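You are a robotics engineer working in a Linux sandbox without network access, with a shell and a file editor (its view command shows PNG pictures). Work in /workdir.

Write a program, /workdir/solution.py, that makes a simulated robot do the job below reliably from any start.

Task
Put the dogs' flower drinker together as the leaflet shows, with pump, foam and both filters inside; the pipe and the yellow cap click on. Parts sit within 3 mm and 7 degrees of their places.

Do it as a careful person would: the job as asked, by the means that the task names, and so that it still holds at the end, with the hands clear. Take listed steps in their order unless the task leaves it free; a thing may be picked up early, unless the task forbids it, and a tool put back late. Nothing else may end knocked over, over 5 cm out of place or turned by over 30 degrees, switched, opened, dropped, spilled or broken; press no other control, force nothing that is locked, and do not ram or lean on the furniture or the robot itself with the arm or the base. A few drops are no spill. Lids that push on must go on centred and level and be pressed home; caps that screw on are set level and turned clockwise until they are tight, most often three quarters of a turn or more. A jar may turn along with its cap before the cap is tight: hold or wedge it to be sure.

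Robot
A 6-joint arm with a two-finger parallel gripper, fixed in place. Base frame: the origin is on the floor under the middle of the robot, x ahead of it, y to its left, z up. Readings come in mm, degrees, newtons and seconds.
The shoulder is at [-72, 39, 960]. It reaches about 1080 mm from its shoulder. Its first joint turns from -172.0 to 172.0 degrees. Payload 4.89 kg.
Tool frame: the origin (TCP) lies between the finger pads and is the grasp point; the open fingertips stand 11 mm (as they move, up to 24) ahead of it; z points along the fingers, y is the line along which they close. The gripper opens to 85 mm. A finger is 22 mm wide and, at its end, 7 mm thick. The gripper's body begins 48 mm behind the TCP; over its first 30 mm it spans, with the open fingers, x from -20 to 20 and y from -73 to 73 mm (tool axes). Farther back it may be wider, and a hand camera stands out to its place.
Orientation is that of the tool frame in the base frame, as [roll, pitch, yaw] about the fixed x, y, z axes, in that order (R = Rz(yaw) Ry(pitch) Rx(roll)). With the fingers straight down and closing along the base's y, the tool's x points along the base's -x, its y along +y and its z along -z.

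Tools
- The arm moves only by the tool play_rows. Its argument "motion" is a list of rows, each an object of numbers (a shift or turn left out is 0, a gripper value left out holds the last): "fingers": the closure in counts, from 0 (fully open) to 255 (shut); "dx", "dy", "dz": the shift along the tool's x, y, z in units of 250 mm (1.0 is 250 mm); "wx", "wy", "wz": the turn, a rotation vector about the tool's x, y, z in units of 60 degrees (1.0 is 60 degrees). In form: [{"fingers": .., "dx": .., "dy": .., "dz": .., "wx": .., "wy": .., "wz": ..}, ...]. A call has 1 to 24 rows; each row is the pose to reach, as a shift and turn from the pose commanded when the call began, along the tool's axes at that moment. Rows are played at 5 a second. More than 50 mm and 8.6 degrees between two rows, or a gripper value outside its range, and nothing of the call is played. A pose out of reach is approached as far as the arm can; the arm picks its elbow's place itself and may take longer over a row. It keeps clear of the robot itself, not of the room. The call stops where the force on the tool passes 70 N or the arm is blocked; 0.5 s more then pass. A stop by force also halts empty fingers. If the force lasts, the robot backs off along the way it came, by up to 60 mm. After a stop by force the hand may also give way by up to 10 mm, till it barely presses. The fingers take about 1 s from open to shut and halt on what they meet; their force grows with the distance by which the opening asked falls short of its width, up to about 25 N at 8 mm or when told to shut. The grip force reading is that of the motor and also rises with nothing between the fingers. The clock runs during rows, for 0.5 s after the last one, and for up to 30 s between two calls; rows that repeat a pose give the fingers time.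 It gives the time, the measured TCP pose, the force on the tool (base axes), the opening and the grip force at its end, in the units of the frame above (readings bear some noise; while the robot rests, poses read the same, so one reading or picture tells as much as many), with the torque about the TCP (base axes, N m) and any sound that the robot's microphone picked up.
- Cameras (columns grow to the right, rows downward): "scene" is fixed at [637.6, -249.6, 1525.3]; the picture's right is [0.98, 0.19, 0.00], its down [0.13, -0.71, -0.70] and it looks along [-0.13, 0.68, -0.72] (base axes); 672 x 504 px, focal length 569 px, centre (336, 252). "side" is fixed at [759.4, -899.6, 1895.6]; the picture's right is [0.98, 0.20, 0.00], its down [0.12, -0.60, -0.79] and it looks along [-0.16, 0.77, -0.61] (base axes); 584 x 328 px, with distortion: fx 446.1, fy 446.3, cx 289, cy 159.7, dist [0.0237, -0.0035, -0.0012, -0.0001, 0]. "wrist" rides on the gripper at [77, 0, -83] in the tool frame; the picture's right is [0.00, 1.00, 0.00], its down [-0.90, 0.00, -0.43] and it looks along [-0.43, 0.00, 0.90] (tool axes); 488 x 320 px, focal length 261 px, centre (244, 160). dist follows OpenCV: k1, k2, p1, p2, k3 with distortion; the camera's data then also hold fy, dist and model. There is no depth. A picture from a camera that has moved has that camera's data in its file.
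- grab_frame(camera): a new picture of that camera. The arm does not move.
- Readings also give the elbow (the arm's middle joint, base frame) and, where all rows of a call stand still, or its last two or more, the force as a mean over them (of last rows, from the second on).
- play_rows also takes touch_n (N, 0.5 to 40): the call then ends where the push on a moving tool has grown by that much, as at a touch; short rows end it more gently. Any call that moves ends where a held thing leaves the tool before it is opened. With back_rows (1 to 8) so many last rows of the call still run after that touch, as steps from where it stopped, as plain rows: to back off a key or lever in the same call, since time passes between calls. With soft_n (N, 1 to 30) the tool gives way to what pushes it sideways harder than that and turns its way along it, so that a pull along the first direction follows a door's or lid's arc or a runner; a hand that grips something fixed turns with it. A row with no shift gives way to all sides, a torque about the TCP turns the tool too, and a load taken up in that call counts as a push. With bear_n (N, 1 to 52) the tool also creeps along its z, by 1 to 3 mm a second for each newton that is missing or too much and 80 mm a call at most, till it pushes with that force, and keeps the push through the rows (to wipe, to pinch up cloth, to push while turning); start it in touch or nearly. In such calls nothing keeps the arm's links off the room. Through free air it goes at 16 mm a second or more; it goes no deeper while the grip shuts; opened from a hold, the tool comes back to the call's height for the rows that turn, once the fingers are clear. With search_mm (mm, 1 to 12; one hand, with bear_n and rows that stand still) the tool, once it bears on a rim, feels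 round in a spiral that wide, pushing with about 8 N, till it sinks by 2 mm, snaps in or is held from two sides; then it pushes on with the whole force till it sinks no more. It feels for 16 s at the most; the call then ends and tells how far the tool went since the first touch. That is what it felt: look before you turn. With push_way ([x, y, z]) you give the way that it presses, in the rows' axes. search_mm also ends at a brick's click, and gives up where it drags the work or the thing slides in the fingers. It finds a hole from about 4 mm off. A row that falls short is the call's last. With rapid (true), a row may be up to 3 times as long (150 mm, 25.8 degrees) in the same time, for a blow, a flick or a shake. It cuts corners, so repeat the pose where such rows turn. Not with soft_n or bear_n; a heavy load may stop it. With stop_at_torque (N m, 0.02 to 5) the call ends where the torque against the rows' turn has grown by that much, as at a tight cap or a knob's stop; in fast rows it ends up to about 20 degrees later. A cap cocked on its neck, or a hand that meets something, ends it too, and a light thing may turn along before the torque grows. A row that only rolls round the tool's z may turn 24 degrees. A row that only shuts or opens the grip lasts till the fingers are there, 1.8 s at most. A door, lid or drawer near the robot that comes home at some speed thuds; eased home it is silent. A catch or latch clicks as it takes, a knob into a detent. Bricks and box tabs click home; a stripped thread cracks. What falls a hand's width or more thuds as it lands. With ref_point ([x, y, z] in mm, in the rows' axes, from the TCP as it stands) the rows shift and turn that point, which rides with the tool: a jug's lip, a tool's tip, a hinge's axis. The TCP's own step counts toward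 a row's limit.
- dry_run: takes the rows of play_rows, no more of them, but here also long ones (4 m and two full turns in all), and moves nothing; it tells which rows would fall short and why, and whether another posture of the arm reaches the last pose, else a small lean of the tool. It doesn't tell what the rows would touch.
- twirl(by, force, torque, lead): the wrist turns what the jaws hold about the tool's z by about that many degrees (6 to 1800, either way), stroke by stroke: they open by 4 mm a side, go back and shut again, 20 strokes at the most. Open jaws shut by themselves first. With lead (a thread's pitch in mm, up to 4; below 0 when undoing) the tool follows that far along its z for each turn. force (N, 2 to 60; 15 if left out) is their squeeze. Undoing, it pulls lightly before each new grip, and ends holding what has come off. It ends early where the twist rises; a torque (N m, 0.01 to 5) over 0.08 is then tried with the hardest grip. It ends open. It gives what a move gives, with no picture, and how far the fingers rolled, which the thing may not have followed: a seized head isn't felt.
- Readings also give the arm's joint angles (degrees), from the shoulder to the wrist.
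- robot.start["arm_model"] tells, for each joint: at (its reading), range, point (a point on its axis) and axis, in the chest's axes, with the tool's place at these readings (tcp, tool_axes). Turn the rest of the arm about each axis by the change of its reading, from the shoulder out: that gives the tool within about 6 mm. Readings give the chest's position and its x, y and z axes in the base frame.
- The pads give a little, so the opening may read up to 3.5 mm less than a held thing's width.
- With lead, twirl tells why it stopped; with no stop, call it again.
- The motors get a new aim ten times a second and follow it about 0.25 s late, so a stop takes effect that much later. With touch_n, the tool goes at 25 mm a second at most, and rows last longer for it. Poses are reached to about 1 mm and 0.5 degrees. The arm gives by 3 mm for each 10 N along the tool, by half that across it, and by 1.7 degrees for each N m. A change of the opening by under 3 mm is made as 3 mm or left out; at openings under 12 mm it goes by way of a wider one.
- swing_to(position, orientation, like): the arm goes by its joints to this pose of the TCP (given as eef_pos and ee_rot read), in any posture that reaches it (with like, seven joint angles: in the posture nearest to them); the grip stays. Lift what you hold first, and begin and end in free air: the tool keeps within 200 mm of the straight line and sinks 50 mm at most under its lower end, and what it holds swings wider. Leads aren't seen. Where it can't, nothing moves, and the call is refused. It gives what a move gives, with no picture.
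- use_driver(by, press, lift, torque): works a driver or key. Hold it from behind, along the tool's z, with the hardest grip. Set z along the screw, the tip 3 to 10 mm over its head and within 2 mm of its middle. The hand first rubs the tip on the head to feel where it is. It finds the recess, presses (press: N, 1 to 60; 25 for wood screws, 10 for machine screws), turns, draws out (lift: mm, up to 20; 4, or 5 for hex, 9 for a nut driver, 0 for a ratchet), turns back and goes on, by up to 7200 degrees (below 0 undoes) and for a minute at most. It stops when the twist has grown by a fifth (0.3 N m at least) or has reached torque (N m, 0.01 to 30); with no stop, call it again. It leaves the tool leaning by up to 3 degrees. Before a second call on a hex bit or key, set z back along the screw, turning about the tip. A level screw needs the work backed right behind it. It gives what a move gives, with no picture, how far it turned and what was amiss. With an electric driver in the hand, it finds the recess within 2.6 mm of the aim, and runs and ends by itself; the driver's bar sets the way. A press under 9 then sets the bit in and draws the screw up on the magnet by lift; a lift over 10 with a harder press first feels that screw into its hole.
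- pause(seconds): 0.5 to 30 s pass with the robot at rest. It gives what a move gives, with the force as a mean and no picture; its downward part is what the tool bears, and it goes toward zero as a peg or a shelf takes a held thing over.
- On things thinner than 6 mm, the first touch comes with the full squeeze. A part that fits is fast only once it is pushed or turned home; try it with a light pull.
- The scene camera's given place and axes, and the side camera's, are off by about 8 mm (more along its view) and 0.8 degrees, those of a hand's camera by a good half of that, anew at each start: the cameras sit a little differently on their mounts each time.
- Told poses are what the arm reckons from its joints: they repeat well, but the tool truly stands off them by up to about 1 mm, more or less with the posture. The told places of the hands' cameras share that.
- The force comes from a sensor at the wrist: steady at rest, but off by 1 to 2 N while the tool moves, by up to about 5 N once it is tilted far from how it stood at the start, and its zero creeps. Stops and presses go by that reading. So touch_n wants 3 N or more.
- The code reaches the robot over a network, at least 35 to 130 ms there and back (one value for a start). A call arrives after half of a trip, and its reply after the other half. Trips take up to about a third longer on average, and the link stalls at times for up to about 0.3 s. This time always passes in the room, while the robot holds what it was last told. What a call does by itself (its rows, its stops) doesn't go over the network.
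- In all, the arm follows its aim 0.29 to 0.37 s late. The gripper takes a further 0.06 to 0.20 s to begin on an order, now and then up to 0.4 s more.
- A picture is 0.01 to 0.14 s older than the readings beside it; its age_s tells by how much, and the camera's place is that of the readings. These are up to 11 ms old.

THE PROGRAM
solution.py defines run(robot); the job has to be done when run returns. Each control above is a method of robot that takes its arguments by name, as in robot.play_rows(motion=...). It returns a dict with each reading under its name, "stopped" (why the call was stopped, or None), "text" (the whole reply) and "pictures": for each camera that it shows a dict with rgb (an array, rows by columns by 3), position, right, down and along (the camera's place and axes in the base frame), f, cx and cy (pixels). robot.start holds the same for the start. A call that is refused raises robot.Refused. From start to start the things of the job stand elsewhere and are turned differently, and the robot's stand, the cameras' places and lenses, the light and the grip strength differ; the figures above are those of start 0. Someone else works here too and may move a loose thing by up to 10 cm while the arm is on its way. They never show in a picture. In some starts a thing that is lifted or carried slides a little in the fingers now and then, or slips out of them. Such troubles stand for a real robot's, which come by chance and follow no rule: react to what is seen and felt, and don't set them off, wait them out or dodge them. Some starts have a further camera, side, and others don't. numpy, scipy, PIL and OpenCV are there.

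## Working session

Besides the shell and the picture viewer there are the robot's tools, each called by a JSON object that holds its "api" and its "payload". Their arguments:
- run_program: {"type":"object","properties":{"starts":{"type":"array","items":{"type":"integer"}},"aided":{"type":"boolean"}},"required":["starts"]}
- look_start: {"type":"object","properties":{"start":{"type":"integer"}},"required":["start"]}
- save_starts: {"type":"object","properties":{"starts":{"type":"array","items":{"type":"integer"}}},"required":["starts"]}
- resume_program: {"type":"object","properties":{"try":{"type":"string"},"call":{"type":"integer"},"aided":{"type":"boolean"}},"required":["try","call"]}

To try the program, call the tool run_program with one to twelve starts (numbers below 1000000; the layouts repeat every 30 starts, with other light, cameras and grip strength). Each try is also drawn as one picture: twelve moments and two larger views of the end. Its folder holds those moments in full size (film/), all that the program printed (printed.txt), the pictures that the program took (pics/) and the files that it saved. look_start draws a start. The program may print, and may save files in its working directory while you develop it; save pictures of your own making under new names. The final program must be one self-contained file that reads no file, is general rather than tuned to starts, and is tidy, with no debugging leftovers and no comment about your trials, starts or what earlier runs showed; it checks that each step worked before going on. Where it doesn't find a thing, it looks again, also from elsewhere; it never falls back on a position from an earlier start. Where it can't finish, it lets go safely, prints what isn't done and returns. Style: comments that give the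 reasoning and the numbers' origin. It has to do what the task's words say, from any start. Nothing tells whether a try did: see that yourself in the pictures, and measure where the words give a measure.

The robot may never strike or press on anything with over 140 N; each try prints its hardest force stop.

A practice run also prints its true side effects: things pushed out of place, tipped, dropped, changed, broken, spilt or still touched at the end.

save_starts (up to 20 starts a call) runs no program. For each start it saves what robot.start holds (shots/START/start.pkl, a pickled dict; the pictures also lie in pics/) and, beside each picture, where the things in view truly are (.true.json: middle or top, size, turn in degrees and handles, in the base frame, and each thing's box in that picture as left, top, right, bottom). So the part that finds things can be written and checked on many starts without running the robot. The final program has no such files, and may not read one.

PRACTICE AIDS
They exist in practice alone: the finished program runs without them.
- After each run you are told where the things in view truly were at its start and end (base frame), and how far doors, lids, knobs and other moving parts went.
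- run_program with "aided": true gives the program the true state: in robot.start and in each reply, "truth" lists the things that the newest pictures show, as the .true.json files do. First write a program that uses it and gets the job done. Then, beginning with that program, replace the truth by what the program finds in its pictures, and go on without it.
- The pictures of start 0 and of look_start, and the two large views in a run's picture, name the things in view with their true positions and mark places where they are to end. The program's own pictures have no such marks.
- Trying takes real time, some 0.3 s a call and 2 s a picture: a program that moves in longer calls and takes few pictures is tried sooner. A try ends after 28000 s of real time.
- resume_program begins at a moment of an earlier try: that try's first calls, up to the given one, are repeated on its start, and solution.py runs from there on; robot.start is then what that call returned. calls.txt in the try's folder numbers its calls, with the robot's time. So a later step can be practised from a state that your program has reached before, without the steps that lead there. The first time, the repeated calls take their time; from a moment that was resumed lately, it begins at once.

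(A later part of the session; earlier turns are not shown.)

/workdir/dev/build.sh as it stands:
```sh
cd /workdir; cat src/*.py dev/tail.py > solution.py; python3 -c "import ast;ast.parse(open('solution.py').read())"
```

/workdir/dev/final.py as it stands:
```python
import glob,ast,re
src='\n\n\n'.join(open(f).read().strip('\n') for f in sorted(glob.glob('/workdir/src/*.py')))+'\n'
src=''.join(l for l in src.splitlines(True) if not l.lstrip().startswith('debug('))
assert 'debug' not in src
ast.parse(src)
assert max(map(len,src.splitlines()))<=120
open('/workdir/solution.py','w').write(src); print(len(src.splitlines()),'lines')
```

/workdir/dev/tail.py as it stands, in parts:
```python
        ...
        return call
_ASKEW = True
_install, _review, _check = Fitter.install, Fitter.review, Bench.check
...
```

```bash
cd /workdir && python3 dev/final.py && cp -r src dev/src_050 && cp solution.py dev/solution_050.py && grep -n -i -E "debug|trial|start [0-9]|run [0-9]|earlier run|truth|pickle|open\(|TODO|_ASKEW" solution.py; python3 -m pyflakes solution.py 2>/dev/null; sed -n 1,330p solution.py
```

```text
1801 lines
"""Puts the dogs' flower drinker together, in the leaflet's order: foam, pump, pipe, pan, both filters,
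deck, daisy and cap.

The fixed cameras find the basin. Views from all round it then measure its place and the true mount of
the hand camera, which does all the rest: a shape's known edges are fitted to its pictures, good to
about 1 mm. Each part is found, gripped, looked at in the fingers, lowered by touch and looked at in
its seat. Where a step fails, the hand is emptied and the part is looked for anew.
"""

import contextlib
import functools
import itertools

import cv2
import numpy as np
from scipy.ndimage import gaussian_filter1d, percentile_filter
from scipy.spatial.transform import Rotation


# ------------------------------------------------------------------------------------------------
# Poses are 4 x 4 matrices; lengths are in mm and angles in degrees.
# ------------------------------------------------------------------------------------------------

def pose(xyz=(0, 0, 0), yaw=0.0, pitch=0.0, roll=0.0):
    T = np.eye(4)
    T[:3, :3] = Rotation.from_euler("xyz", (roll, pitch, yaw), degrees=True).as_matrix()
    T[:3, 3] = xyz
    return T


def inverse(T):
    return np.linalg.inv(T)


def apply(T, points):
    return np.asarray(points, float) @ T[:3, :3].T + T[:3, 3]


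def shifted(T, by):
    """The pose moved along the base's axes."""
    T = T.copy()
    T[:3, 3] += by
    return T


def raised(T, height):
    return shifted(T, (0, 0, height))


def from_twist(twist):
    """A pose from a shift and a rotation vector."""
    T = np.eye(4)
    T[:3, :3] = Rotation.from_rotvec(twist[3:], degrees=True).as_matrix()
    T[:3, 3] = twist[:3]
    return T


def to_twist(T):
    return np.r_[T[:3, 3], Rotation.from_matrix(T[:3, :3]).as_rotvec(degrees=True)]


def gap(A, B):
    """Distance and angle between two poses."""
    twist = to_twist(inverse(A) @ B)
    return np.linalg.norm(twist[:3]), np.linalg.norm(twist[3:])


def wrap(angle, period=360.0):
    return (angle + period / 2) % period - period / 2


def bearing(vector):
    return np.degrees(np.arctan2(vector[1], vector[0]))


def towards(angle):
    return np.array([np.cos(np.radians(angle)), np.sin(np.radians(angle)), 0.0])


def tilt(T):
    return np.degrees(np.arccos(np.clip(T[2, 2], -1, 1)))


FINGERS_DOWN = pose(pitch=180)


def hand(xyz, heading, lean=0.0, roll=0.0):
    """A tool pose. The hand camera looks along `heading`; `lean` swings the fingers that way."""
    return pose(xyz, heading, -lean, roll) @ FINGERS_DOWN


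def backed_off(T, distance):
    """Where a hand comes from to reach a pose: from above, but in the plane midway between its fingers."""
    up = np.array([0, 0, 1.0]) - T[2, 1] * T[:3, 1]
    return shifted(T, distance * up / np.linalg.norm(up))


def hand_angles(T):
    """Heading, lean and roll of a tool pose."""
    roll, pitch, yaw = Rotation.from_matrix((T @ FINGERS_DOWN)[:3, :3]).as_euler("xyz", degrees=True)
    return np.array([yaw, -pitch, roll])


# ------------------------------------------------------------------------------------------------
# Shapes. Each thing is a set of edges, which the cameras fit, and of convex solids, which hide
# edges and stand in the hand's way. The sizes are measured on the parts. A thing's origin lies
# in the middle of its underside, and its x runs along the basin's length.
# ------------------------------------------------------------------------------------------------

CLEAR, FAINT = 1.0, 0.25    # how surely an edge shows: outlines always, creases in some light only


def stroke(a, b, trust=CLEAR, lighter=0, spacing=3.0):
    """Rows of point, tangent, trust and lighter side (+1 left, seen from above; 0 either)."""
    a, b = np.array(a, float), np.array(b, float)
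    length = np.linalg.norm(b - a)
    count = max(2, round(length / spacing))
    along = (np.arange(count)[:, None] + 1.0) / (count + 1)
    return np.c_[a + (b - a) * along, np.tile([*(b - a) / length, trust, lighter], (count, 1))]


def arc(radius, z, trust=CLEAR, lighter=0, centre=(0, 0), span=(0, 360), count=24):
    t = np.radians(span[0] + (span[1] - span[0]) * (np.arange(count) + 0.5) / count)
    return np.c_[centre[0] + radius * np.cos(t), centre[1] + radius * np.sin(t), np.full(count, z),
                 -np.sin(t), np.cos(t), np.tile([0, trust, lighter], (count, 1))]


CORNERS = np.array([(1, 1), (-1, 1), (-1, -1), (1, -1)])


def oblong(a, b, z, trust=CLEAR, lighter=0, x=0.0, corner=0.0, spacing=3.0):
    """A level rectangle of half sides a and b, counter-clockwise, so its left is its inside."""
    rows = []
    for i, (start, end) in enumerate(zip(CORNERS, np.roll(CORNERS, -1, 0))):
        inset = (end - start) / 2 * corner
        rows.append(stroke([*start * (a, b) + inset + (x, 0), z], [*end * (a, b) - inset + (x, 0), z],
                           trust, lighter, spacing))
        if corner:
            centre = start * (a - corner, b - corner) + (x, 0)
            rows.append(arc(corner, z, trust, lighter, centre, (90 * i, 90 * i + 90), 3))
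    return np.vstack(rows)


def box_edges(a, b, z0, z1):
    """The twelve edges of a box; those of its underside lie in its shadow."""
    return [oblong(a, b, z1), oblong(a, b, z0, 0.4)] + [stroke([*c, z0], [*c, z1]) for c in CORNERS * (a, b)]


def solid(planes):
    """A convex solid is a table of 18 planes (outward normal and offset), filled up by repeats."""
    return np.resize(planes, (18, 4)).astype(float)


def block(x0, x1, y0, y1, z0, z1, cuts=()):
    return solid([*np.c_[np.vstack([np.eye(3), -np.eye(3)]), [x1, y1, z1, -x0, -y0, -z0]], *cuts])


def slab(a, b, z0, z1, corner):
    return block(-a, a, -b, b, z0, z1, [(*c / np.sqrt(2), 0, (a + b) / np.sqrt(2) - 0.46 * corner) for c in CORNERS])


def post(radius, z0, z1, x=0.0, y=0.0):
    t = np.arange(16) * np.pi / 8
    sides = np.c_[np.cos(t), np.sin(t), 0 * t, radius * np.cos(np.pi / 16) + x * np.cos(t) + y * np.sin(t)]
    return solid([*sides, (0, 0, 1, z1), (0, 0, -1, -z0)])


def walls(a, b, thick, z0, z1):
    """Four walls round an opening of half sides a and b."""
    A, B = a + thick, b + thick
    return [block(a, A, -B, B, z0, z1), block(-A, -a, -B, B, z0, z1),
            block(-a, a, b, B, z0, z1), block(-a, a, -B, -b, z0, z1)]


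def placed_solids(solids, T):
    """The solids of a thing at pose T, in the frame that T is given in."""
    return list(np.asarray(solids) @ np.block([[T[:3, :3].T, (T[:3, 3] @ T[:3, :3])[:, None]], [0, 0, 0, 1]]))


def within(points, solids, distance):
    """Those solids that may come within a distance of the box round the points."""
    table, low, high = np.reshape(solids, (-1, 18, 4)), points.min(0), points.max(0)
    apart = table[..., :3] @ (low + high) / 2 - abs(table[..., :3]) @ (high - low) / 2 - table[..., 3]
    return table[apart.max(1) < distance]


def hidden(points, eye, solids):
    """Which points a solid hides from the eye; solids shrink by 0.3 mm, so as to show their own edges."""
    table = within(np.vstack([points, eye]), solids, 0)
    normals = table[..., :3].reshape(-1, 3).T
    room, rate = table[..., 3].ravel() - 0.3 - points @ normals, (eye - points) @ normals
    t = room / np.where(rate == 0, 1e-9, rate)
    enters = np.where(rate < 0, t, 0).reshape(len(points), len(table), 18)
    leaves = np.where(rate >= 0, t, 1).reshape(enters.shape)
    return (enters.max(2).clip(0) < leaves.min(2).clip(None, 1)).any(1)


def clearance(points, solids, enough=30.0):
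    """The least distance of the points from the solids, at least, and up to `enough`; below 0 inside one."""
    return min(((s[:, :3] @ points.T - s[:, 3:]).max(0).min() for s in within(points, solids, enough)), default=enough)


class Shape:
    def __init__(self, name, colour, size, core, symmetry, edges, solids, barrels=(), rests=(), flips=False, tint=0.7):
        self.name, self.colour, self.solids = name, colour, solids
        self.pure_colour = "pure black" if colour == "black" else colour    # away from its blurred edges
        self.size = np.array(size, float)
        self.middle = np.array([0, 0, size[2] / 2])
        self.reach = np.linalg.norm(self.size) / 2
        self.core = core            # a ring of this radius round the middle shows the thing's colour,
        self.tint = tint            # at least over this share
        self.symmetry = symmetry    # it looks the same after this turn; 0 if it is round
        turns = [pose(yaw=yaw) for yaw in range(0, 360, symmetry or 1)]
        self.likes = np.array(turns + [turn @ pose((0, 0, size[2]), roll=180) for turn in turns if flips])
        self.edges = np.vstack(edges)
        self.barrels = barrels      # round walls (radius, z0, z1, x, trust), whose outline follows the eye
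        self.points = np.vstack([self.edges[:, :3], self.edges[:, :3] * (1, 1, 0)])
        # The ways it can lie on a floor, each given by pitch and roll; the handiest comes first.
        self.rests = [self.grounded(pose(pitch=pitch, roll=roll)) for pitch, roll in rests or [(0, 0)]]

    def grounded(self, T):
        """Turned like T, with the middle over the origin and the lowest point at height 0."""
        T = shifted(T, -apply(T, self.middle))
        return raised(T, -apply(T, self.points)[:, 2].min())

    def outline(self, eye):
        """The edges that face an eye, given in the shape's own frame."""
        rows = [self.edges]
        for radius, z0, z1, x, trust in self.barrels:
            way = eye[:2] - (x, 0)
            if np.linalg.norm(way) <= radius + 0.15 * abs(eye[2]):      # seen from its end, it shrinks to a speck
                continue
            half = np.degrees(np.arccos(radius / np.linalg.norm(way)))
            for angle in (bearing(way) + half, bearing(way) - half):
                foot = radius * towards(angle) + (x, 0, 0)
                rows.append(stroke(foot + (0, 0, z0), foot + (0, 0, z1), trust, spacing=2.0))
        rows = np.vstack(rows)
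        rows = rows[~hidden(rows[:, :3], eye, self.solids)]
        if self.colour == "black":      # black on black hardly shows
            rows[hidden(rows[:, :3], 2 * rows[:, :3] - eye, self.solids), 6] = FAINT
        return rows


def petal_tips():
    tip = arc(7.25, 10.7, centre=(22.2, 0), span=(-80, 80), count=7)
    turns = [pose(yaw=45 * k) for k in range(8)]
    return [np.c_[apply(T, tip[:, :3]), apply(T, tip[:, 3:6]), tip[:, 6:]] for T in turns]


def deck_slots():
    """Both sides of each of the ten dark slots."""
    return [stroke((x - 19 * way, y - 0.9 * way, 4.4), (x + 19 * way, y - 0.9 * way, 4.4), CLEAR, -1, 9)
            for x in (-54, 54) for y in range(-20, 21, 10) for way in (1, -1)]


BOX_RESTS = [(0, 0), (90, 0), (0, 90)]


def foam(width):
    """The foam narrows evenly in a grip."""
    return Shape("foam", "blue", (40, width, 30), 9, 180, box_edges(20, width / 2, 0, 30),
                 [block(-20, 20, -width / 2, width / 2, 0, 30)], rests=BOX_RESTS, flips=True)


FLOOR, FRAME_TOP, RIM = 8.0, 17.0, 62.0     # the basin's floor, the white frame on it, its rim
POCKET_FLOOR, DECK_TOP = 60.0, 78.0         # where the filters lie in the fitted pan; the fitted deck's top
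PUMP_X, FOAM_X, FILTER_X = -8.0, -57.7, 50.2    # middles of the pockets
TRAY_FLOOR, TRAY_RIM = 4.0, 12.0

# The lamps glare on the basin's floor, so less of it looks teal.
BASIN = Shape("basin", "teal", (180, 130, 62), 50, 360,
              [oblong(90, 65, RIM, corner=16, spacing=7), oblong(82.4, 57.4, RIM, lighter=-1, spacing=7),
               oblong(82.4, 57.4, FLOOR, FAINT, spacing=14),
               oblong(51.5, 22.3, FRAME_TOP, lighter=1, x=-30.7, spacing=5),
               oblong(24.5, 18.5, FRAME_TOP, lighter=-1, x=PUMP_X, spacing=5),
               oblong(20.5, 18.5, FRAME_TOP, lighter=-1, x=FOAM_X, spacing=5)],
              walls(82.4, 57.4, 7.6, 0, RIM) + [block(-83, 83, -58, 58, 0, FLOOR)]
              + [block(-82, 20.8, y, y + 3.8, 0, FRAME_TOP) for y in (-22.3, 18.5)]
              + [block(x, x + 4.3, -20, 20, 0, FRAME_TOP) for x in (-82.5, -37, 16.5)], tint=0.4)
PUMP = Shape("pump", "black", (48, 36, 30), 9, 360,
             box_edges(24, 18, 0, 30) + [arc(3.4, 40, centre=(8, 0), count=12)],
             [block(-24, 24, -18, 18, 0, 30), post(4.3, 29, 38, 8)], [(4.3, 30, 38, 8, CLEAR)],
             rests=BOX_RESTS + [(-90, 0), (0, -90), (196, 0)])
FOAM = foam(36)
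PIPE = Shape("pipe", "green", (21, 21, 80), 2, 0,
             [arc(10.4, 0), arc(10.4, 12, FAINT), arc(7, 72, FAINT, count=16), arc(3, 80, count=8)],
             [post(10.4, 0, 12), post(7, 0, 72), post(4.5, 0, 77)],
             [(10.4, 0, 12, 0, CLEAR), (7, 12, 72, 0, CLEAR), (4.5, 72, 77, 0, CLEAR)],
             rests=[(93.2, 0), (0, 0)])     # it lies on its collar and its far end
PAN = Shape("pan", "white", (180, 130, 33), 25, 180,
            [oblong(90, 65, 20.2, corner=16, spacing=7), arc(16, 33.6, FAINT), arc(7.4, 33.6)]
            + [oblong(20.7, 25.7, 20.2, 0.5, x=x, spacing=5) for x in (-FILTER_X, FILTER_X)],
            [post(16, 19, 33.5), block(-29.5, 29.5, -65, 65, 8, 20), block(-78, 78, 25.7, 65, 8, 20),
             block(-78, 78, -65, -25.7, 8, 20), block(70.9, 90, -53, 53, 8, 20),
             block(-90, -70.9, -53, 53, 8, 20), block(-82, 82, -57, 57, 0, 6)],
            [(16, 20, 33, 0, FAINT)])
FILTER = Shape("filter", "black", (40, 50, 14), 11, 180,
               box_edges(19.7, 24.7, 1.2, 13.3), [block(-19.7, 19.7, -24.7, 24.7, 1.2, 13.3)],
               rests=BOX_RESTS, flips=True)
# A filter in its pocket ends flush and is as dark as the gap round it: only the pocket's outline shows.
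FLUSH_FILTER = Shape("filter", "black", FILTER.size, 11, 180, [oblong(20.7, 25.7, 14.2)], FILTER.solids)
DECK = Shape("deck", "steel", (180, 130, 22), 35, 180,
             [oblong(90, 64.9, 4, corner=16, spacing=7), arc(22, 22.4, FAINT), arc(7.4, 22.4)] + deck_slots(),
             [slab(90, 65, 0, 4, 16), post(22, 0, 22)], [(22, 4, 22, 0, FAINT)])
RING = Shape("daisy", "white", (58, 58, 14), 16, 45,
             [arc(12, 14, FAINT), arc(7.3, 14), arc(7.3, 0)] + petal_tips(), [post(12, 0, 14), post(29, 0, 10)],
             rests=[(0, 0), (-67.5, 90), (180, 0)])     # on edge, it stands on two petals
CAP = Shape("cap", "yellow", (23, 23, 17), 4, 0,
            [arc(11.6, 0.4, 0.5), arc(11.6, 10.4), arc(9.1, 15.5), arc(7.3, 0, 0.5)],
            [post(11.6, 0, 10.4), post(9.1, 0, 15.5)], [(11.6, 0, 10.4, 0, CLEAR)],
            rests=[(0, 0), (90, 0), (180, 0)])
TRAY = Shape("tray", "brown", (280, 310, 12), 120, 180,
             [oblong(139, 153, TRAY_RIM, lighter=-1, corner=7, spacing=12)],
             walls(136, 151, 4, 0, TRAY_RIM) + [block(-138, 138, -153, 153, 0, TRAY_FLOOR)],
             tint=0.4)      # the parts cover much of it
PEG = post(4, 0, 16, 91, -90)       # stands in the tray that holds the pipe
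# An A3 board that leans back by 27 degrees; the solid takes in its stand.
LEAFLET = Shape("leaflet", "white", (135, 420, 265), 40, 360,
                [stroke((-67, y, 0), (67, y, 265), spacing=12) for y in (-210, 210)]
                + [stroke((x, -210, z), (x, 210, z), spacing=12) for x, z in ((-67, 0), (67, 265))],
                [block(-67, 130, -210, 210, 0, 265, [(-0.892, 0, 0.451, 60)])])


def tip_ahead(opening):
    """How far the fingertips stand ahead of the TCP: they swing on 57 mm links, 11 to 24.5 mm."""
    return np.sqrt(57.15 ** 2 - (opening / 2 - 5) ** 2) - 32.5


def finger_solids(opening):
    """What hides things from the hand camera, in the tool frame: two fingers and their links."""
```

{"api": "run_program", "payload": {"starts": [4050,4051,4052,4053,4054,4055,4056,4057,4058,4059]}}

```text
start 4050: the program ran to its end; ended at 402 s after 210 calls; force stops 0; side effects: none; picture: runs/051_start4050/film.png
truly, at the start (base frame, mm): drinker basin middle [589.0, 459.0, 771.0], turned 49.0 degrees; drinker pump middle [214.0, 604.0, 764.0], turned -78.0 degrees; filter foam middle [410.0, 597.0, 759.0], turned 98.0 degrees; filter pan middle [335.0, 728.0, 760.0], turned 51.0 degrees; charcoal filter middle [668.0, 311.0, 751.0], turned -145.0 degrees; charcoal filter middle [671.0, 217.0, 751.0], turned -52.0 degrees; drinking deck middle [822.0, 307.0, 755.0], turned -52.0 degrees; daisy ring middle [745.0, 192.0, 751.0], turned -146.0 degrees; riser pipe middle [479.0, 672.0, 755.0], turned -46.0 degrees; spout cap middle [708.0, 138.0, 752.0], turned -75.0 degrees; drinker parts tray middle [763.0, 261.0, 746.0], turned -52.0 degrees
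truly, at the end (base frame, mm): drinker basin middle [589.0, 459.0, 771.0], turned 49.0 degrees; drinker pump middle [584.0, 452.0, 768.0], turned 50.0 degrees; filter foam middle [551.0, 416.0, 763.0], turned 49.0 degrees; filter pan middle [589.0, 458.0, 810.0], turned 49.0 degrees; charcoal filter middle [555.0, 420.0, 806.0], turned -131.0 degrees; charcoal filter middle [622.0, 495.0, 806.0], turned 49.0 degrees; drinking deck middle [588.0, 459.0, 825.0], turned 48.0 degrees; daisy ring middle [588.0, 459.0, 843.0], turned -132.0 degrees; riser pipe middle [589.0, 459.0, 818.0], turned -107.0 degrees; spout cap middle [589.0, 459.0, 859.0], turned -46.0 degrees; drinker leaflet middle [678.0, 719.0, 873.0], turned -44.0 degrees; drinker parts tray middle [763.0, 261.0, 746.0], turned -52.0 degrees; drinker parts tray middle [328.0, 652.0, 748.0], turned -44.0 degrees
The drinker is put together.

start 4051: the program ran to its end; ended at 481 s after 246 calls; force stops 0; side effects: none; picture: runs/051_start4051/film.png
truly, at the start (base frame, mm): drinker basin middle [647.0, 409.0, 771.0], turned -95.0 degrees; drinker pump middle [294.0, 528.0, 764.0], turned 51.0 degrees; filter foam middle [354.0, 522.0, 759.0], turned -35.0 degrees; filter pan middle [406.0, 662.0, 760.0], turned -98.0 degrees; charcoal filter middle [709.0, 225.0, 751.0], turned 144.0 degrees; charcoal filter middle [774.0, 171.0, 751.0], turned -169.0 degrees; drinking deck middle [876.0, 239.0, 755.0], turned -46.0 degrees; daisy ring middle [841.0, 102.0, 751.0], turned -46.0 degrees; riser pipe middle [452.0, 490.0, 753.0], turned 46.0 degrees; spout cap middle [723.0, 119.0, 752.0], turned -109.0 degrees; drinker parts tray middle [821.0, 187.0, 746.0], turned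 -46.0 degrees
truly, at the end (base frame, mm): drinker basin middle [646.0, 408.0, 771.0], turned -95.0 degrees; drinker pump middle [646.0, 416.0, 768.0], turned -95.0 degrees; filter foam middle [650.0, 465.0, 763.0], turned -95.0 degrees; filter pan middle [646.0, 408.0, 810.0], turned -95.0 degrees; charcoal filter middle [642.0, 358.0, 806.0], turned -95.0 degrees; charcoal filter middle [650.0, 457.0, 806.0], turned -95.0 degrees; drinking deck middle [646.0, 408.0, 825.0], turned -93.0 degrees; daisy ring middle [646.0, 409.0, 843.0], turned -50.0 degrees; riser pipe middle [646.0, 408.0, 818.0], turned -152.0 degrees; spout cap middle [646.0, 408.0, 859.0], turned -72.0 degrees; drinker leaflet middle [831.0, 600.0, 873.0], turned -41.0 degrees; drinker parts tray middle [821.0, 187.0, 746.0], turned -46.0 degrees; drinker parts tray middle [394.0, 605.0, 748.0], turned -35.0 degrees
Trying again: a move was stopped in row 6: the held thing left the tool; the commanded pose is now the measured one.
Trying again: the fingers got no good hold of the pan.
The drinker is put together.

start 4052: the program ran to its end; ended at 433 s after 212 calls; force stops 0; side effects: none; picture: runs/051_start4052/film.png
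truly, at the start (base frame, mm): drinker basin middle [629.0, 411.0, 771.0], turned -60.0 degrees; drinker pump middle [319.0, 566.0, 764.0], turned 135.0 degrees; filter foam middle [379.0, 507.0, 759.0], turned 33.0 degrees; filter pan middle [471.0, 662.0, 760.0], turned -42.0 degrees; charcoal filter middle [724.0, 253.0, 751.0], turned -24.0 degrees; charcoal filter middle [757.0, 178.0, 751.0], turned 50.0 degrees; drinking deck middle [893.0, 262.0, 755.0], turned -48.0 degrees; daisy ring middle [854.0, 126.0, 751.0], turned -48.0 degrees; riser pipe middle [442.0, 469.0, 753.0], turned -151.0 degrees; spout cap middle [677.0, 205.0, 752.0], turned -166.0 degrees; drinker parts tray middle [430.0, 618.0, 748.0], turned -42.0 degrees; teal t-shirt middle [238.0, 870.0, 786.0], its own corners (two of the hem, then the upper outer ends) [[278.0, 770.0, 742.0], [268.0, 806.0, 741.0], [335.0, 830.0, 770.0], [325.0, 820.0, 744.0]], the middle of its top edge [212.0, 927.0, 819.0], 13% lying open
truly, at the end (base frame, mm): drinker basin middle [629.0, 411.0, 771.0], turned -60.0 degrees; drinker pump middle [626.0, 418.0, 768.0], turned -60.0 degrees; filter foam middle [601.0, 461.0, 763.0], turned 120.0 degrees; filter pan middle [630.0, 411.0, 810.0], turned -60.0 degrees; charcoal filter middle [605.0, 455.0, 806.0], turned 121.0 degrees; charcoal filter middle [655.0, 368.0, 806.0], turned 120.0 degrees; drinking deck middle [630.0, 411.0, 825.0], turned -60.0 degrees; daisy ring middle [631.0, 411.0, 843.0], turned -17.0 degrees; riser pipe middle [630.0, 411.0, 818.0], turned -178.0 degrees; spout cap middle [630.0, 411.0, 859.0], turned -157.0 degrees; drinker leaflet middle [811.0, 714.0, 873.0], turned -34.0 degrees; drinker parts tray middle [837.0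, 212.0, 746.0], turned -48.0 degrees; drinker parts tray middle [430.0, 618.0, 748.0], turned -42.0 degrees
The drinker is put together.

start 4053: the program ran to its end; ended at 422 s after 228 calls; force stops 0; side effects: none; picture: runs/051_start4053/film.png
truly, at the start (base frame, mm): drinker basin middle [555.0, 416.0, 771.0], turned -138.0 degrees; drinker pump middle [248.0, 602.0, 764.0], turned -171.0 degrees; filter foam middle [312.0, 466.0, 759.0], turned -99.0 degrees; filter pan middle [385.0, 626.0, 760.0], turned -45.0 degrees; charcoal filter middle [712.0, 177.0, 751.0], turned -136.0 degrees; charcoal filter middle [628.0, 137.0, 751.0], turned 51.0 degrees; drinking deck middle [796.0, 240.0, 755.0], turned -53.0 degrees; daisy ring middle [745.0, 108.0, 751.0], turned -53.0 degrees; riser pipe middle [393.0, 455.0, 753.0], turned -130.0 degrees; spout cap middle [660.0, 241.0, 752.0], turned -16.0 degrees; drinker parts tray middle [736.0, 195.0, 746.0], turned -53.0 degrees
truly, at the end (base frame, mm): drinker basin middle [555.0, 416.0, 771.0], turned -138.0 degrees; drinker pump middle [561.0, 422.0, 768.0], turned -137.0 degrees; filter foam middle [597.0, 455.0, 763.0], turned -137.0 degrees; filter pan middle [556.0, 416.0, 810.0], turned -138.0 degrees; charcoal filter middle [592.0, 450.0, 806.0], turned -138.0 degrees; charcoal filter middle [519.0, 383.0, 806.0], turned 43.0 degrees; drinking deck middle [556.0, 416.0, 825.0], turned 42.0 degrees; daisy ring middle [556.0, 416.0, 843.0], turned -48.0 degrees; riser pipe middle [555.0, 416.0, 818.0], turned -173.0 degrees; spout cap middle [555.0, 416.0, 859.0], turned 6.0 degrees; drinker leaflet middle [674.0, 685.0, 873.0], turned -45.0 degrees; drinker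 parts tray middle [343.0, 583.0, 748.0], turned -45.0 degrees; drinker parts tray middle [736.0, 195.0, 746.0], turned -53.0 degrees
Trying again: the fingers met something at the deck.
The drinker is put together.

start 4054: the program ran to its end; ended at 472 s after 241 calls; force stops 0; side effects: none; picture: runs/051_start4054/film.png
truly, at the start (base frame, mm): drinker basin middle [731.0, 441.0, 771.0], turned -25.0 degrees; drinker pump middle [400.0, 567.0, 764.0], turned -45.0 degrees; filter foam middle [470.0, 513.0, 759.0], turned 47.0 degrees; filter pan middle [562.0, 661.0, 760.0], turned -45.0 degrees; charcoal filter middle [818.0, 265.0, 751.0], turned -142.0 degrees; charcoal filter middle [877.0, 178.0, 751.0], turned 128.0 degrees; drinking deck middle [969.0, 290.0, 755.0], turned -37.0 degrees; daisy ring middle [957.0, 149.0, 751.0], turned -37.0 degrees; riser pipe middle [514.0, 583.0, 753.0], turned 134.0 degrees; spout cap middle [859.0, 117.0, 752.0], turned 73.0 degrees; drinker parts tray middle [520.0, 619.0, 748.0], turned -45.0 degrees
truly, at the end (base frame, mm): drinker basin middle [731.0, 441.0, 771.0], turned -25.0 degrees; drinker pump middle [724.0, 444.0, 768.0], turned -25.0 degrees; filter foam middle [679.0, 465.0, 763.0], turned -25.0 degrees; filter pan middle [731.0, 440.0, 810.0], turned -25.0 degrees; charcoal filter middle [776.0, 419.0, 806.0], turned 155.0 degrees; charcoal filter middle [686.0, 462.0, 806.0], turned 155.0 degrees; drinking deck middle [731.0, 441.0, 825.0], turned -25.0 degrees; daisy ring middle [731.0, 440.0, 843.0], turned -26.0 degrees; riser pipe middle [731.0, 440.0, 818.0], turned -172.0 degrees; spout cap middle [731.0, 440.0, 859.0], turned 73.0 degrees; drinker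 leaflet middle [921.0, 674.0, 873.0], turned -38.0 degrees; drinker parts tray middle [924.0, 229.0, 746.0], turned -37.0 degrees; drinker parts tray middle [520.0, 619.0, 748.0], turned -45.0 degrees
Trying again: the fingers got no good hold of the pump.
Trying again: the filter did not go home.
The drinker is put together.

start 4055: the program ran to its end; ended at 549 s after 243 calls; force stops 0; side effects: none; picture: runs/051_start4055/film.png
truly, at the start (base frame, mm): drinker basin middle [552.0, 394.0, 771.0], turned 96.0 degrees; drinker pump middle [285.0, 604.0, 764.0], turned 38.0 degrees; filter foam middle [320.0, 558.0, 759.0], turned 117.0 degrees; filter pan middle [380.0, 689.0, 760.0], turned 150.0 degrees; charcoal filter middle [630.0, 230.0, 751.0], turned -73.0 degrees; charcoal filter middle [690.0, 181.0, 751.0], turned -175.0 degrees; drinking deck middle [797.0, 255.0, 755.0], turned -45.0 degrees; daisy ring middle [754.0, 121.0, 751.0], turned -114.0 degrees; riser pipe middle [376.0, 505.0, 753.0], turned 177.0 degrees; spout cap middle [677.0, 83.0, 752.0], turned 96.0 degrees
truly, at the end (base frame, mm): drinker basin middle [552.0, 394.0, 771.0], turned 96.0 degrees; drinker pump middle [553.0, 386.0, 768.0], turned 97.0 degrees; filter foam middle [558.0, 337.0, 763.0], turned -84.0 degrees; filter pan middle [552.0, 393.0, 810.0], turned 96.0 degrees; charcoal filter middle [557.0, 344.0, 806.0], turned -84.0 degrees; charcoal filter middle [547.0, 444.0, 806.0], turned -84.0 degrees; drinking deck middle [552.0, 393.0, 825.0], turned -86.0 degrees; daisy ring middle [552.0, 394.0, 843.0], turned -81.0 degrees; riser pipe middle [552.0, 394.0, 818.0], turned -116.0 degrees; spout cap middle [552.0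, 394.0, 859.0], turned 98.0 degrees; drinker leaflet middle [783.0, 595.0, 873.0], turned -41.0 degrees; drinker parts tray middle [745.0, 201.0, 746.0], turned -45.0 degrees; drinker parts tray middle [351.0, 612.0, 748.0], turned -48.0 degrees
Trying again: the fingers met something at the foam.
The drinker is put together.

start 4056: the program ran to its end; ended at 321 s after 146 calls; force stops 0; side effects: none; picture: runs/051_start4056/film.png
truly, at the start (base frame, mm): drinker basin middle [613.0, 483.0, 771.0], turned -37.0 degrees; drinker pump middle [285.0, 622.0, 764.0], turned 67.0 degrees; filter foam middle [358.0, 540.0, 759.0], turned 50.0 degrees; filter pan middle [457.0, 680.0, 760.0], turned 122.0 degrees; charcoal filter middle [641.0, 270.0, 751.0], turned -80.0 degrees; charcoal filter middle [705.0, 219.0, 751.0], turned -53.0 degrees; drinking deck middle [858.0, 307.0, 755.0], turned -53.0 degrees; daisy ring middle [744.0, 143.0, 751.0], turned -115.0 degrees; riser pipe middle [416.0, 569.0, 753.0], turned 126.0 degrees; spout cap middle [743.0, 304.0, 752.0], turned -123.0 degrees; drinker parts tray middle [414.0, 654.0, 748.0], turned -45.0 degrees
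truly, at the end (base frame, mm): drinker basin middle [613.0, 483.0, 771.0], turned -37.0 degrees; drinker pump middle [606.0, 488.0, 768.0], turned -37.0 degrees; filter foam middle [566.0, 517.0, 763.0], turned -37.0 degrees; filter pan middle [430.0, 693.0, 760.0], turned 120.0 degrees; charcoal filter middle [641.0, 270.0, 751.0], turned -80.0 degrees; charcoal filter middle [705.0, 219.0, 751.0], turned -53.0 degrees; drinking deck middle [858.0, 307.0, 755.0], turned -53.0 degrees; daisy ring middle [744.0, 143.0, 751.0], turned -115.0 degrees; riser pipe middle [413.0, 567.0, 752.0], turned -151.0 degrees; spout cap middle [743.0, 304.0, 752.0], turned -123.0 degrees; drinker parts tray middle [414.0, 654.0, 748.0], turned -45.0 degrees; teal t-shirt middle [203.0, 905.0, 786.0], its own corners (two of the hem, then the upper outer ends) [[243.0, 805.0, 742.0], [233.0, 841.0, 741.0], [300.0, 865.0, 770.0], [289.0, 855.0, 744.0]], the middle of its top edge [177.0, 962.0, 819.0], 13% lying open; drinker leaflet middle [847.0, 648.0, 873.0], turned -43.0 degrees
Trying again: the fingers met something at the pipe.
Trying again: the fingers met something at the pipe.
Trying again: the fingers met something at the pipe.
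Trying again: the fingers met something at the pipe.
Trying again: the fingers met something at the pipe.
Trying again: the fingers met something at the pipe.
Trying again: the fingers met something at the pipe.
Trying again: the fingers met something at the pipe.
Trying again: the fingers met something at the pipe.
Trying again: the fingers met something at the pipe.
Trying again: the fingers met something at the pipe.
Trying again: the fingers met something at the pipe.
Giving up: the pipe could not be fitted. Not fitted: pipe, pan, filter, filter, deck, daisy, cap.

start 4057: the program ran to its end; ended at 496 s after 241 calls; force stops 0; side effects: none; picture: runs/051_start4057/film.png
truly, at the start (base frame, mm): drinker basin middle [572.0, 409.0, 771.0], turned 17.0 degrees; drinker pump middle [245.0, 572.0, 764.0], turned -128.0 degrees; filter foam middle [313.0, 432.0, 759.0], turned -27.0 degrees; filter pan middle [385.0, 626.0, 760.0], turned -45.0 degrees; charcoal filter middle [649.0, 227.0, 751.0], turned 41.0 degrees; charcoal filter middle [642.0, 147.0, 751.0], turned -45.0 degrees; drinking deck middle [782.0, 254.0, 755.0], turned -45.0 degrees; daisy ring middle [750.0, 116.0, 751.0], turned -45.0 degrees; riser pipe middle [392.0, 492.0, 753.0], turned -10.0 degrees; spout cap middle [667.0, 91.0, 752.0], turned -136.0 degrees; drinker parts tray middle [729.0, 201.0, 746.0], turned -45.0 degrees
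truly, at the end (base frame, mm): drinker basin middle [572.0, 408.0, 771.0], turned 17.0 degrees; drinker pump middle [564.0, 406.0, 768.0], turned 17.0 degrees; filter foam middle [516.0, 392.0, 763.0], turned 17.0 degrees; filter pan middle [573.0, 408.0, 810.0], turned 17.0 degrees; charcoal filter middle [524.0, 394.0, 806.0], turned 17.0 degrees; charcoal filter middle [620.0, 422.0, 806.0], turned 17.0 degrees; drinking deck middle [573.0, 407.0, 825.0], turned 16.0 degrees; daisy ring middle [572.0, 407.0, 843.0], turned -29.0 degrees; riser pipe middle [572.0, 408.0, 818.0], turned -130.0 degrees; spout cap middle [572.0, 408.0, 859.0], turned -108.0 degrees; drinker leaflet middle [703.0, 658.0, 873.0], turned -52.0 degrees; drinker parts tray middle [729.0, 201.0, 746.0], turned -45.0 degrees; drinker parts tray middle [343.0, 583.0, 748.0], turned -45.0 degrees
Trying again: the fingers got no good hold of the foam.
Trying again: the fingers got no good hold of the foam.
The drinker is put together.

start 4058: the program ran to its end; ended at 477 s after 237 calls; force stops 0; side effects: none; picture: runs/051_start4058/film.png
truly, at the start (base frame, mm): drinker basin middle [567.0, 489.0, 771.0], turned -170.0 degrees; drinker pump middle [295.0, 683.0, 764.0], turned 85.0 degrees; filter foam middle [316.0, 596.0, 759.0], turned 46.0 degrees; filter pan middle [410.0, 778.0, 760.0], turned 145.0 degrees; charcoal filter middle [703.0, 303.0, 751.0], turned 169.0 degrees; charcoal filter middle [663.0, 227.0, 751.0], turned 64.0 degrees; drinking deck middle [824.0, 350.0, 755.0], turned -43.0 degrees; daisy ring middle [787.0, 212.0, 751.0], turned -26.0 degrees; riser pipe middle [429.0, 583.0, 753.0], turned -141.0 degrees; spout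 cap middle [637.0, 333.0, 752.0], turned -131.0 degrees; drinker parts tray middle [772.0, 296.0, 746.0], turned -43.0 degrees
truly, at the end (base frame, mm): drinker basin middle [567.0, 489.0, 771.0], turned -170.0 degrees; drinker pump middle [575.0, 490.0, 768.0], turned -169.0 degrees; filter foam middle [623.0, 498.0, 763.0], turned 10.0 degrees; filter pan middle [566.0, 489.0, 810.0], turned -170.0 degrees; charcoal filter middle [615.0, 498.0, 806.0], turned -170.0 degrees; charcoal filter middle [517.0, 481.0, 806.0], turned 10.0 degrees; drinking deck middle [566.0, 490.0, 825.0], turned 9.0 degrees; daisy ring middle [567.0, 490.0, 843.0], turned 12.0 degrees; riser pipe middle [567.0, 489.0, 818.0], turned -117.0 degrees; spout cap middle [567.0, 489.0, 859.0], turned -66.0 degrees; drinker leaflet middle [799.0, 725.0, 873.0], turned -49.0 degrees; drinker parts tray middle [772.0, 296.0, 746.0], turned -43.0 degrees; drinker parts tray middle [379.0, 708.0, 748.0], turned -34.0 degrees
Trying again: a move was stopped in row 5: the held thing left the tool; the commanded pose is now the measured one.
The drinker is put together.

start 4059: the program ran to its end; ended at 444 s after 225 calls; force stops 0; side effects: none; picture: runs/051_start4059/film.png
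truly, at the start (base frame, mm): drinker basin middle [567.0, 423.0, 771.0], turned -171.0 degrees; drinker pump middle [259.0, 584.0, 764.0], turned -25.0 degrees; filter foam middle [330.0, 494.0, 759.0], turned 137.0 degrees; filter pan middle [368.0, 629.0, 760.0], turned -39.0 degrees; charcoal filter middle [618.0, 193.0, 751.0], turned -50.0 degrees; charcoal filter middle [711.0, 189.0, 751.0], turned -158.0 degrees; drinking deck middle [813.0, 232.0, 755.0], turned -50.0 degrees; daisy ring middle [652.0, 128.0, 751.0], turned 142.0 degrees; riser pipe middle [371.0, 441.0, 753.0], turned 54.0 degrees; spout cap middle [747.0, 86.0, 752.0], turned -66.0 degrees; drinker parts tray middle [330.0, 582.0, 748.0], turned -39.0 degrees; drinker parts tray middle [755.0, 184.0, 746.0], turned -50.0 degrees
truly, at the end (base frame, mm): drinker basin middle [567.0, 423.0, 771.0], turned -171.0 degrees; drinker pump middle [575.0, 424.0, 768.0], turned -171.0 degrees; filter foam middle [623.0, 432.0, 763.0], turned 9.0 degrees; filter pan middle [567.0, 423.0, 810.0], turned 9.0 degrees; charcoal filter middle [617.0, 431.0, 806.0], turned 9.0 degrees; charcoal filter middle [517.0, 415.0, 806.0], turned -170.0 degrees; drinking deck middle [567.0, 423.0, 825.0], turned 9.0 degrees; daisy ring middle [567.0, 423.0, 843.0], turned 144.0 degrees; riser pipe middle [567.0, 423.0, 818.0], turned 165.0 degrees; spout cap middle [567.0, 423.0, 859.0], turned -33.0 degrees; drinker leaflet middle [736.0, 600.0, 873.0], turned -45.0 degrees; drinker parts tray middle [330.0, 582.0, 748.0], turned -39.0 degrees; drinker parts tray middle [755.0, 184.0, 746.0], turned -50.0 degrees
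Trying again: the daisy does not sit right.
The drinker is put together.
```

View /workdir/runs/051_start4056/film.png

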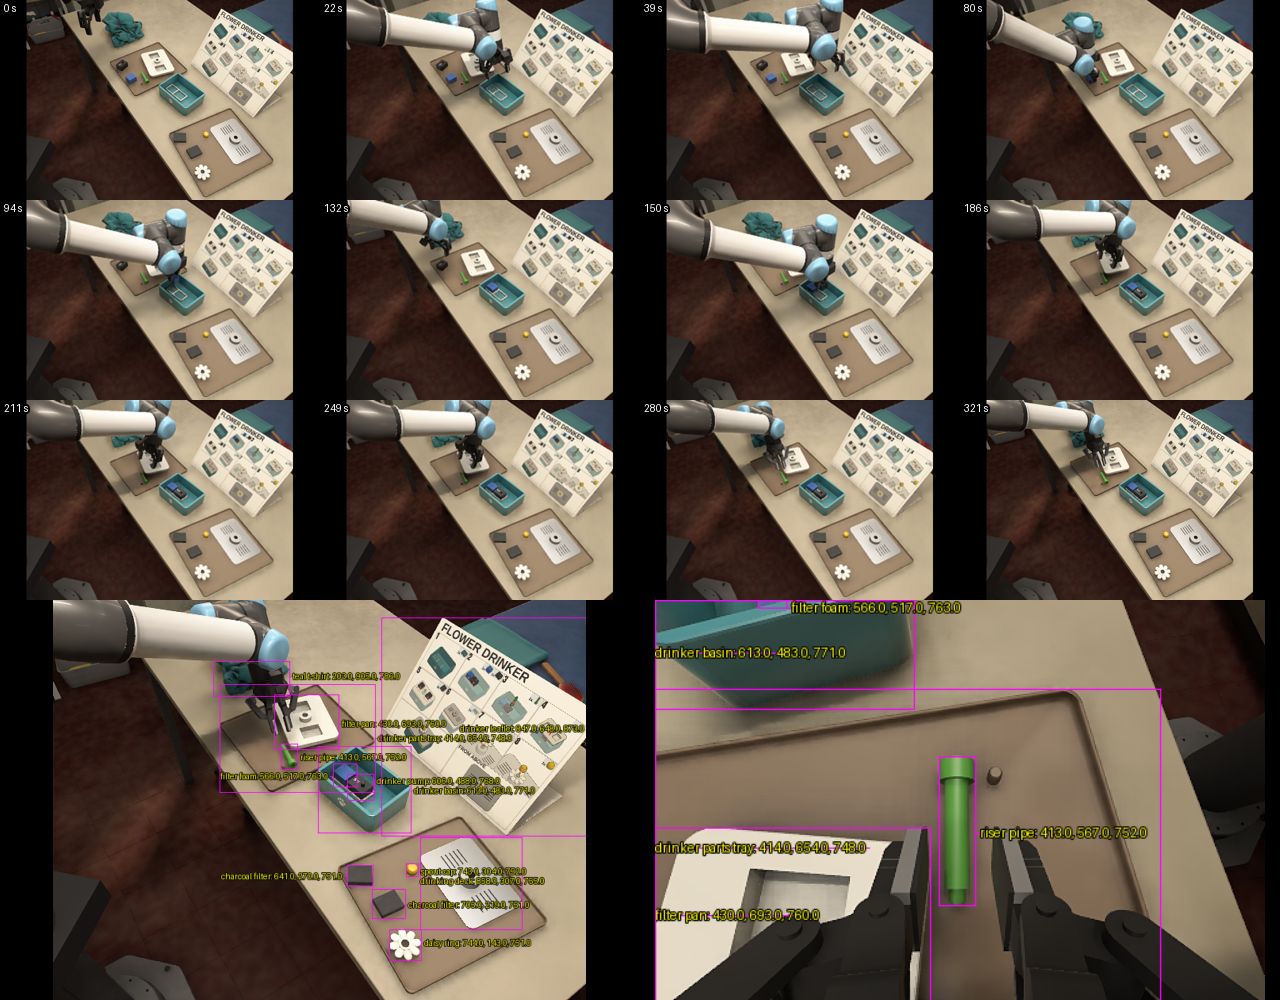

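```bash
cd /workdir && ls runs/051_start4056 runs/051_start4056/pics | head -80; cut -c1-220 runs/051_start4056/calls.txt | sed -n 1,150p
```

```text
runs/051_start4056:
calls.txt
film
film.png
pics
printed.txt
solution.py

runs/051_start4056/pics:
000_scene.json
000_scene.png
000_side.json
000_side.png
000_wrist.json
000_wrist.png
001_scene.json
001_scene.png
004_wrist.json
004_wrist.png
007_wrist.json
007_wrist.png
009_wrist.json
009_wrist.png
012_wrist.json
012_wrist.png
014_wrist.json
014_wrist.png
017_wrist.json
017_wrist.png
020_wrist.json
020_wrist.png
022_wrist.json
022_wrist.png
025_wrist.json
025_wrist.png
027_wrist.json
027_wrist.png
038_wrist.json
038_wrist.png
048_wrist.json
048_wrist.png
051_wrist.json
051_wrist.png
053_wrist.json
053_wrist.png
055_wrist.json
055_wrist.png
058_wrist.json
058_wrist.png
066_wrist.json
066_wrist.png
072_wrist.json
072_wrist.png
075_wrist.json
075_wrist.png
077_wrist.json
077_wrist.png
080_wrist.json
080_wrist.png
082_wrist.json
082_wrist.png
088_wrist.json
088_wrist.png
090_wrist.json
090_wrist.png
096_wrist.json
096_wrist.png
098_wrist.json
098_wrist.png
104_wrist.json
104_wrist.png
106_wrist.json
106_wrist.png
112_wrist.json
112_wrist.png
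114_wrist.json
114_wrist.png
120_wrist.json
120_wrist.png
122_wrist.json
1 0.3 s grab_frame
2 9.6 s play_rows
3 9.6 s grab_frame
4 21.9 s play_rows
5 22.0 s grab_frame
6 25.1 s play_rows
7 25.2 s grab_frame
8 30.8 s play_rows
9 30.8 s grab_frame
10 35.6 s play_rows
11 35.6 s grab_frame
12 38.8 s play_rows
13 38.9 s grab_frame
14 44.4 s play_rows
15 44.5 s grab_frame
16 49.3 s play_rows
17 49.3 s grab_frame
18 72.9 s play_rows
19 73.0 s grab_frame
20 75.2 s play_rows
21 75.2 s grab_frame
22 76.9 s play_rows
23 80.5 s play_rows
24 82.7 s play_rows
25 83.6 s play_rows
26 84.6 s play_rows
27 85.9 s play_rows
28 87.0 s play_rows
29 90.3 s play_rows
30 90.4 s grab_frame
31 93.8 s play_rows
32 97.3 s play_rows
33 115.1 s play_rows
34 116.2 s play_rows
35 117.3 s play_rows
36 118.7 s play_rows
37 120.8 s play_rows
38 120.9 s grab_frame
39 124.7 s play_rows
40 124.7 s grab_frame
41 126.7 s play_rows
42 126.8 s grab_frame
43 130.1 s play_rows
44 130.2 s grab_frame
45 132.2 s play_rows
46 132.3 s grab_frame
47 133.9 s play_rows
48 137.5 s play_rows
49 139.1 s play_rows
50 140.4 s play_rows
51 141.4 s play_rows
52 145.8 s play_rows
53 145.8 s grab_frame
54 149.6 s play_rows
55 153.4 s play_rows
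56 154.7 s play_rows
57 156.9 s play_rows
58 156.9 s grab_frame
59 160.7 s play_rows
60 160.8 s grab_frame
61 162.9 s play_rows
62 163.0 s grab_frame
63 173.8 s play_rows
64 173.8 s grab_frame
65 177.6 s play_rows
66 177.7 s grab_frame
67 179.3 s play_rows
68 181.2 s play_rows
69 182.7 s play_rows
70 186.3 s play_rows
71 186.4 s grab_frame
72 190.2 s play_rows
73 190.2 s grab_frame
74 191.8 s play_rows
75 193.7 s play_rows
76 195.3 s play_rows
77 198.9 s play_rows
78 198.9 s grab_frame
79 202.5 s play_rows
80 202.6 s grab_frame
81 204.2 s play_rows
82 206.1 s play_rows
83 207.7 s play_rows
84 211.1 s play_rows
85 211.1 s grab_frame
86 214.9 s play_rows
87 215.0 s grab_frame
88 216.6 s play_rows
89 218.8 s play_rows
90 220.3 s play_rows
91 223.9 s play_rows
92 224.0 s grab_frame
93 227.6 s play_rows
94 227.6 s grab_frame
95 229.3 s play_rows
96 231.2 s play_rows
97 232.7 s play_rows
98 236.1 s play_rows
99 236.2 s grab_frame
100 240.2 s play_rows
101 240.2 s grab_frame
102 241.8 s play_rows
103 244.0 s play_rows
104 245.7 s play_rows
105 249.4 s play_rows
106 249.5 s grab_frame
107 253.1 s play_rows
108 253.2 s grab_frame
109 254.8 s play_rows
110 257.1 s play_rows
111 258.6 s play_rows
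112 262.0 s play_rows
113 262.1 s grab_frame
114 265.9 s play_rows
115 265.9 s grab_frame
116 267.6 s play_rows
117 269.5 s play_rows
118 271.0 s play_rows
119 274.6 s play_rows
120 274.7 s grab_frame
121 278.5 s play_rows
122 278.6 s grab_frame
123 280.2 s play_rows
124 282.1 s play_rows
125 283.6 s play_rows
126 287.2 s play_rows
127 287.3 s grab_frame
128 290.9 s play_rows
129 290.9 s grab_frame
130 292.6 s play_rows
131 294.4 s play_rows
132 296.0 s play_rows
133 299.4 s play_rows
134 299.4 s grab_frame
135 303.3 s play_rows
136 303.4 s grab_frame
137 305.0 s play_rows
138 307.2 s play_rows
139 308.7 s play_rows
140 312.3 s play_rows
141 312.4 s grab_frame
142 316.0 s play_rows
143 316.1 s grab_frame
144 317.7 s play_rows
145 319.6 s play_rows
146 321.2 s play_rows
```

```bash
cd /workdir && sed -i 's/^_ASKEW = True/_ASKEW = False/' dev/tail.py && sh dev/build.sh && cat dev/rp.py && python3 dev/mont.py 2>&1 | head -5; cat dev/mont.py
```

```text
"""offline replay: from rp import *; g=replay('runs/007_start16')"""
import pickle,sys,glob,cv2,numpy as np
sys.path[:0]=['dev','.']
from mont import mont
class End(BaseException): pass
def unpack(r):
    r=dict(r)
    if r.get('pictures'): r['pictures']={k:dict(v,rgb=cv2.imdecode(v['rgb'],1)) for k,v in r['pictures'].items()}
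    return r
def getlog(d): return pickle.load(open(glob.glob('runs/'+d+'/log.pkl')[0],'rb'))
class Fake:
    offline=True
    class Refused(Exception): pass
    def __init__(s,d,stop=None): s.L=getlog(d); s.start=unpack(s.L[0][2]); s.i=0; s.stop=stop or len(s.L)
    def __getattr__(s,name):
        def call(**k):
            s.i+=1
            if s.i>=s.stop: raise End('end')
            n,kk,r=s.L[s.i]
            if n!=name: raise End('diverged at %d: %s vs %s'%(s.i,name,n))
            if 'refused' in r: raise s.Refused(r['refused'])
            return unpack(r)
        return call
def source(d=None):
    return ''.join(open(f).read() for f in sorted(glob.glob('src/*.py'))+['dev/tail.py']) if d is None else open(glob.glob('runs/'+d+'/solution.py')[0]).read()
def replay(d,stop=None,quiet=False,own=False,tail=12):
    g={'__name__':'sol'}; src=source(d if own else None); open('/tmp/sol.py','w').write(src); exec(compile(src,'/tmp/sol.py','exec'),g)
    if quiet: g['debug']=lambda *a:None
    g['_R']=g['_Logger'](Fake(d,stop)); loc={}
    try: g['_run'](g['_R'])
    except BaseException as e:
        print('->',repr(e)); tb=e.__traceback__
        if not isinstance(e,(End,g['Failed'])): import traceback; traceback.print_exc()
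        while tb: loc.update(tb.tb_frame.f_locals if tb.tb_frame.f_code.co_name not in('call','replay') else {}); tb=tb.tb_next
    if not quiet: print('\n'.join(g['_OUT'][-tail:]))
    g['print']=print
    return {**g,**loc}
def draw(pic,items,size=500,box=None):
    U=[pic.edges_of(sh,T)[1] for sh,T in items]; u=np.vstack(U) if U else np.zeros((0,2))
    lo,hi=(u.min(0)-12,u.max(0)+12) if box is None and len(u) else (np.zeros(2),pic.extent)
    k=size/(hi-lo).max()
    im=cv2.warpAffine(pic.rgb[...,::-1].copy(),np.array([[k,0,-k*lo[0]],[0,k,-k*lo[1]]],float),tuple(((hi-lo)*k).astype(int)),flags=cv2.INTER_CUBIC).clip(0,255).astype(np.uint8)
    for u,c in zip(U,[(0,0,255),(0,255,255),(255,0,255),(0,255,0)]*9):
        for a in (u-lo)*k: cv2.circle(im,tuple((a*16).astype(int)),14,c,-1,cv2.LINE_AA,4)
    return im
np.set_printoptions(suppress=True,precision=1,linewidth=200)
def show(d,rng):
    L=getlog(d)
    for i in rng:
        n,k,r=L[i]
        if n=='grab_frame': print(i,n); continue
        print(i,len(k.get('motion',[])),k['motion'][0].get('fingers') if 'motion' in k else n,{a:b for a,b in k.items() if a not in('motion','push_way')},np.array(r['eef_pos']),np.array(r['contact_force']),'w',r['gripper_width'],'g',r['grasp_force'],'t',r['time_s'],(r['stopped'] or '')[:60],r.get('heard') or '')
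def wrist(d,i): return unpack(getlog(d)[i][2])['pictures']['wrist']['rgb'][...,::-1].copy()
def marks(g,p,shape,T,solids=(),scale=2):
    im=cv2.resize(p.rgb[...,::-1].astype(np.uint8),None,fx=scale,fy=scale,interpolation=cv2.INTER_CUBIC)
    m=g['match'](p,shape,T,solids,1.5)
    if m:
        for a,f in zip(p.project(g['apply'](T,m['points'])),m['found']): cv2.circle(im,tuple(((a+.5)*scale).astype(int)),2,(0,255,0) if f else (0,0,255),-1)
    return im
def picture(g,d,i,L=None):
    L=L or getlog(d); j=i
    while 'eef_pos' not in L[j][2]: j-=1
    r=L[j][2]; T=g['pose'](r['eef_pos'],*r['ee_rot'][::-1])
    return g['Picture'](unpack(L[i][2])['pictures']['wrist'],g['bench'].cameras['wrist'],g['placed_solids'](g['finger_solids'](r['gripper_width']),T))
import sys,cv2,numpy as np
def mont(files,out,cols=3,scale=1.0,crop=None,label=True):
    ims=[]
    for f in files:
        im=cv2.imread(f) if isinstance(f,str) else f
        if crop: im=im[crop[1]:crop[3],crop[0]:crop[2]]
        im=cv2.resize(im,None,fx=scale,fy=scale,interpolation=cv2.INTER_CUBIC)
        if label and isinstance(f,str): cv2.putText(im,f.split('/')[-1][:-4],(4,16),0,.5,(0,255,255),1)
        ims.append(im)
    H=max(i.shape[0] for i in ims); W=max(i.shape[1] for i in ims)
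    ims=[cv2.copyMakeBorder(i,0,H-i.shape[0],0,W-i.shape[1],0) for i in ims]
    while len(ims)%cols: ims.append(np.zeros_like(ims[0]))
    cv2.imwrite(out,np.vstack([np.hstack(ims[i:i+cols]) for i in range(0,len(ims),cols)]))
```

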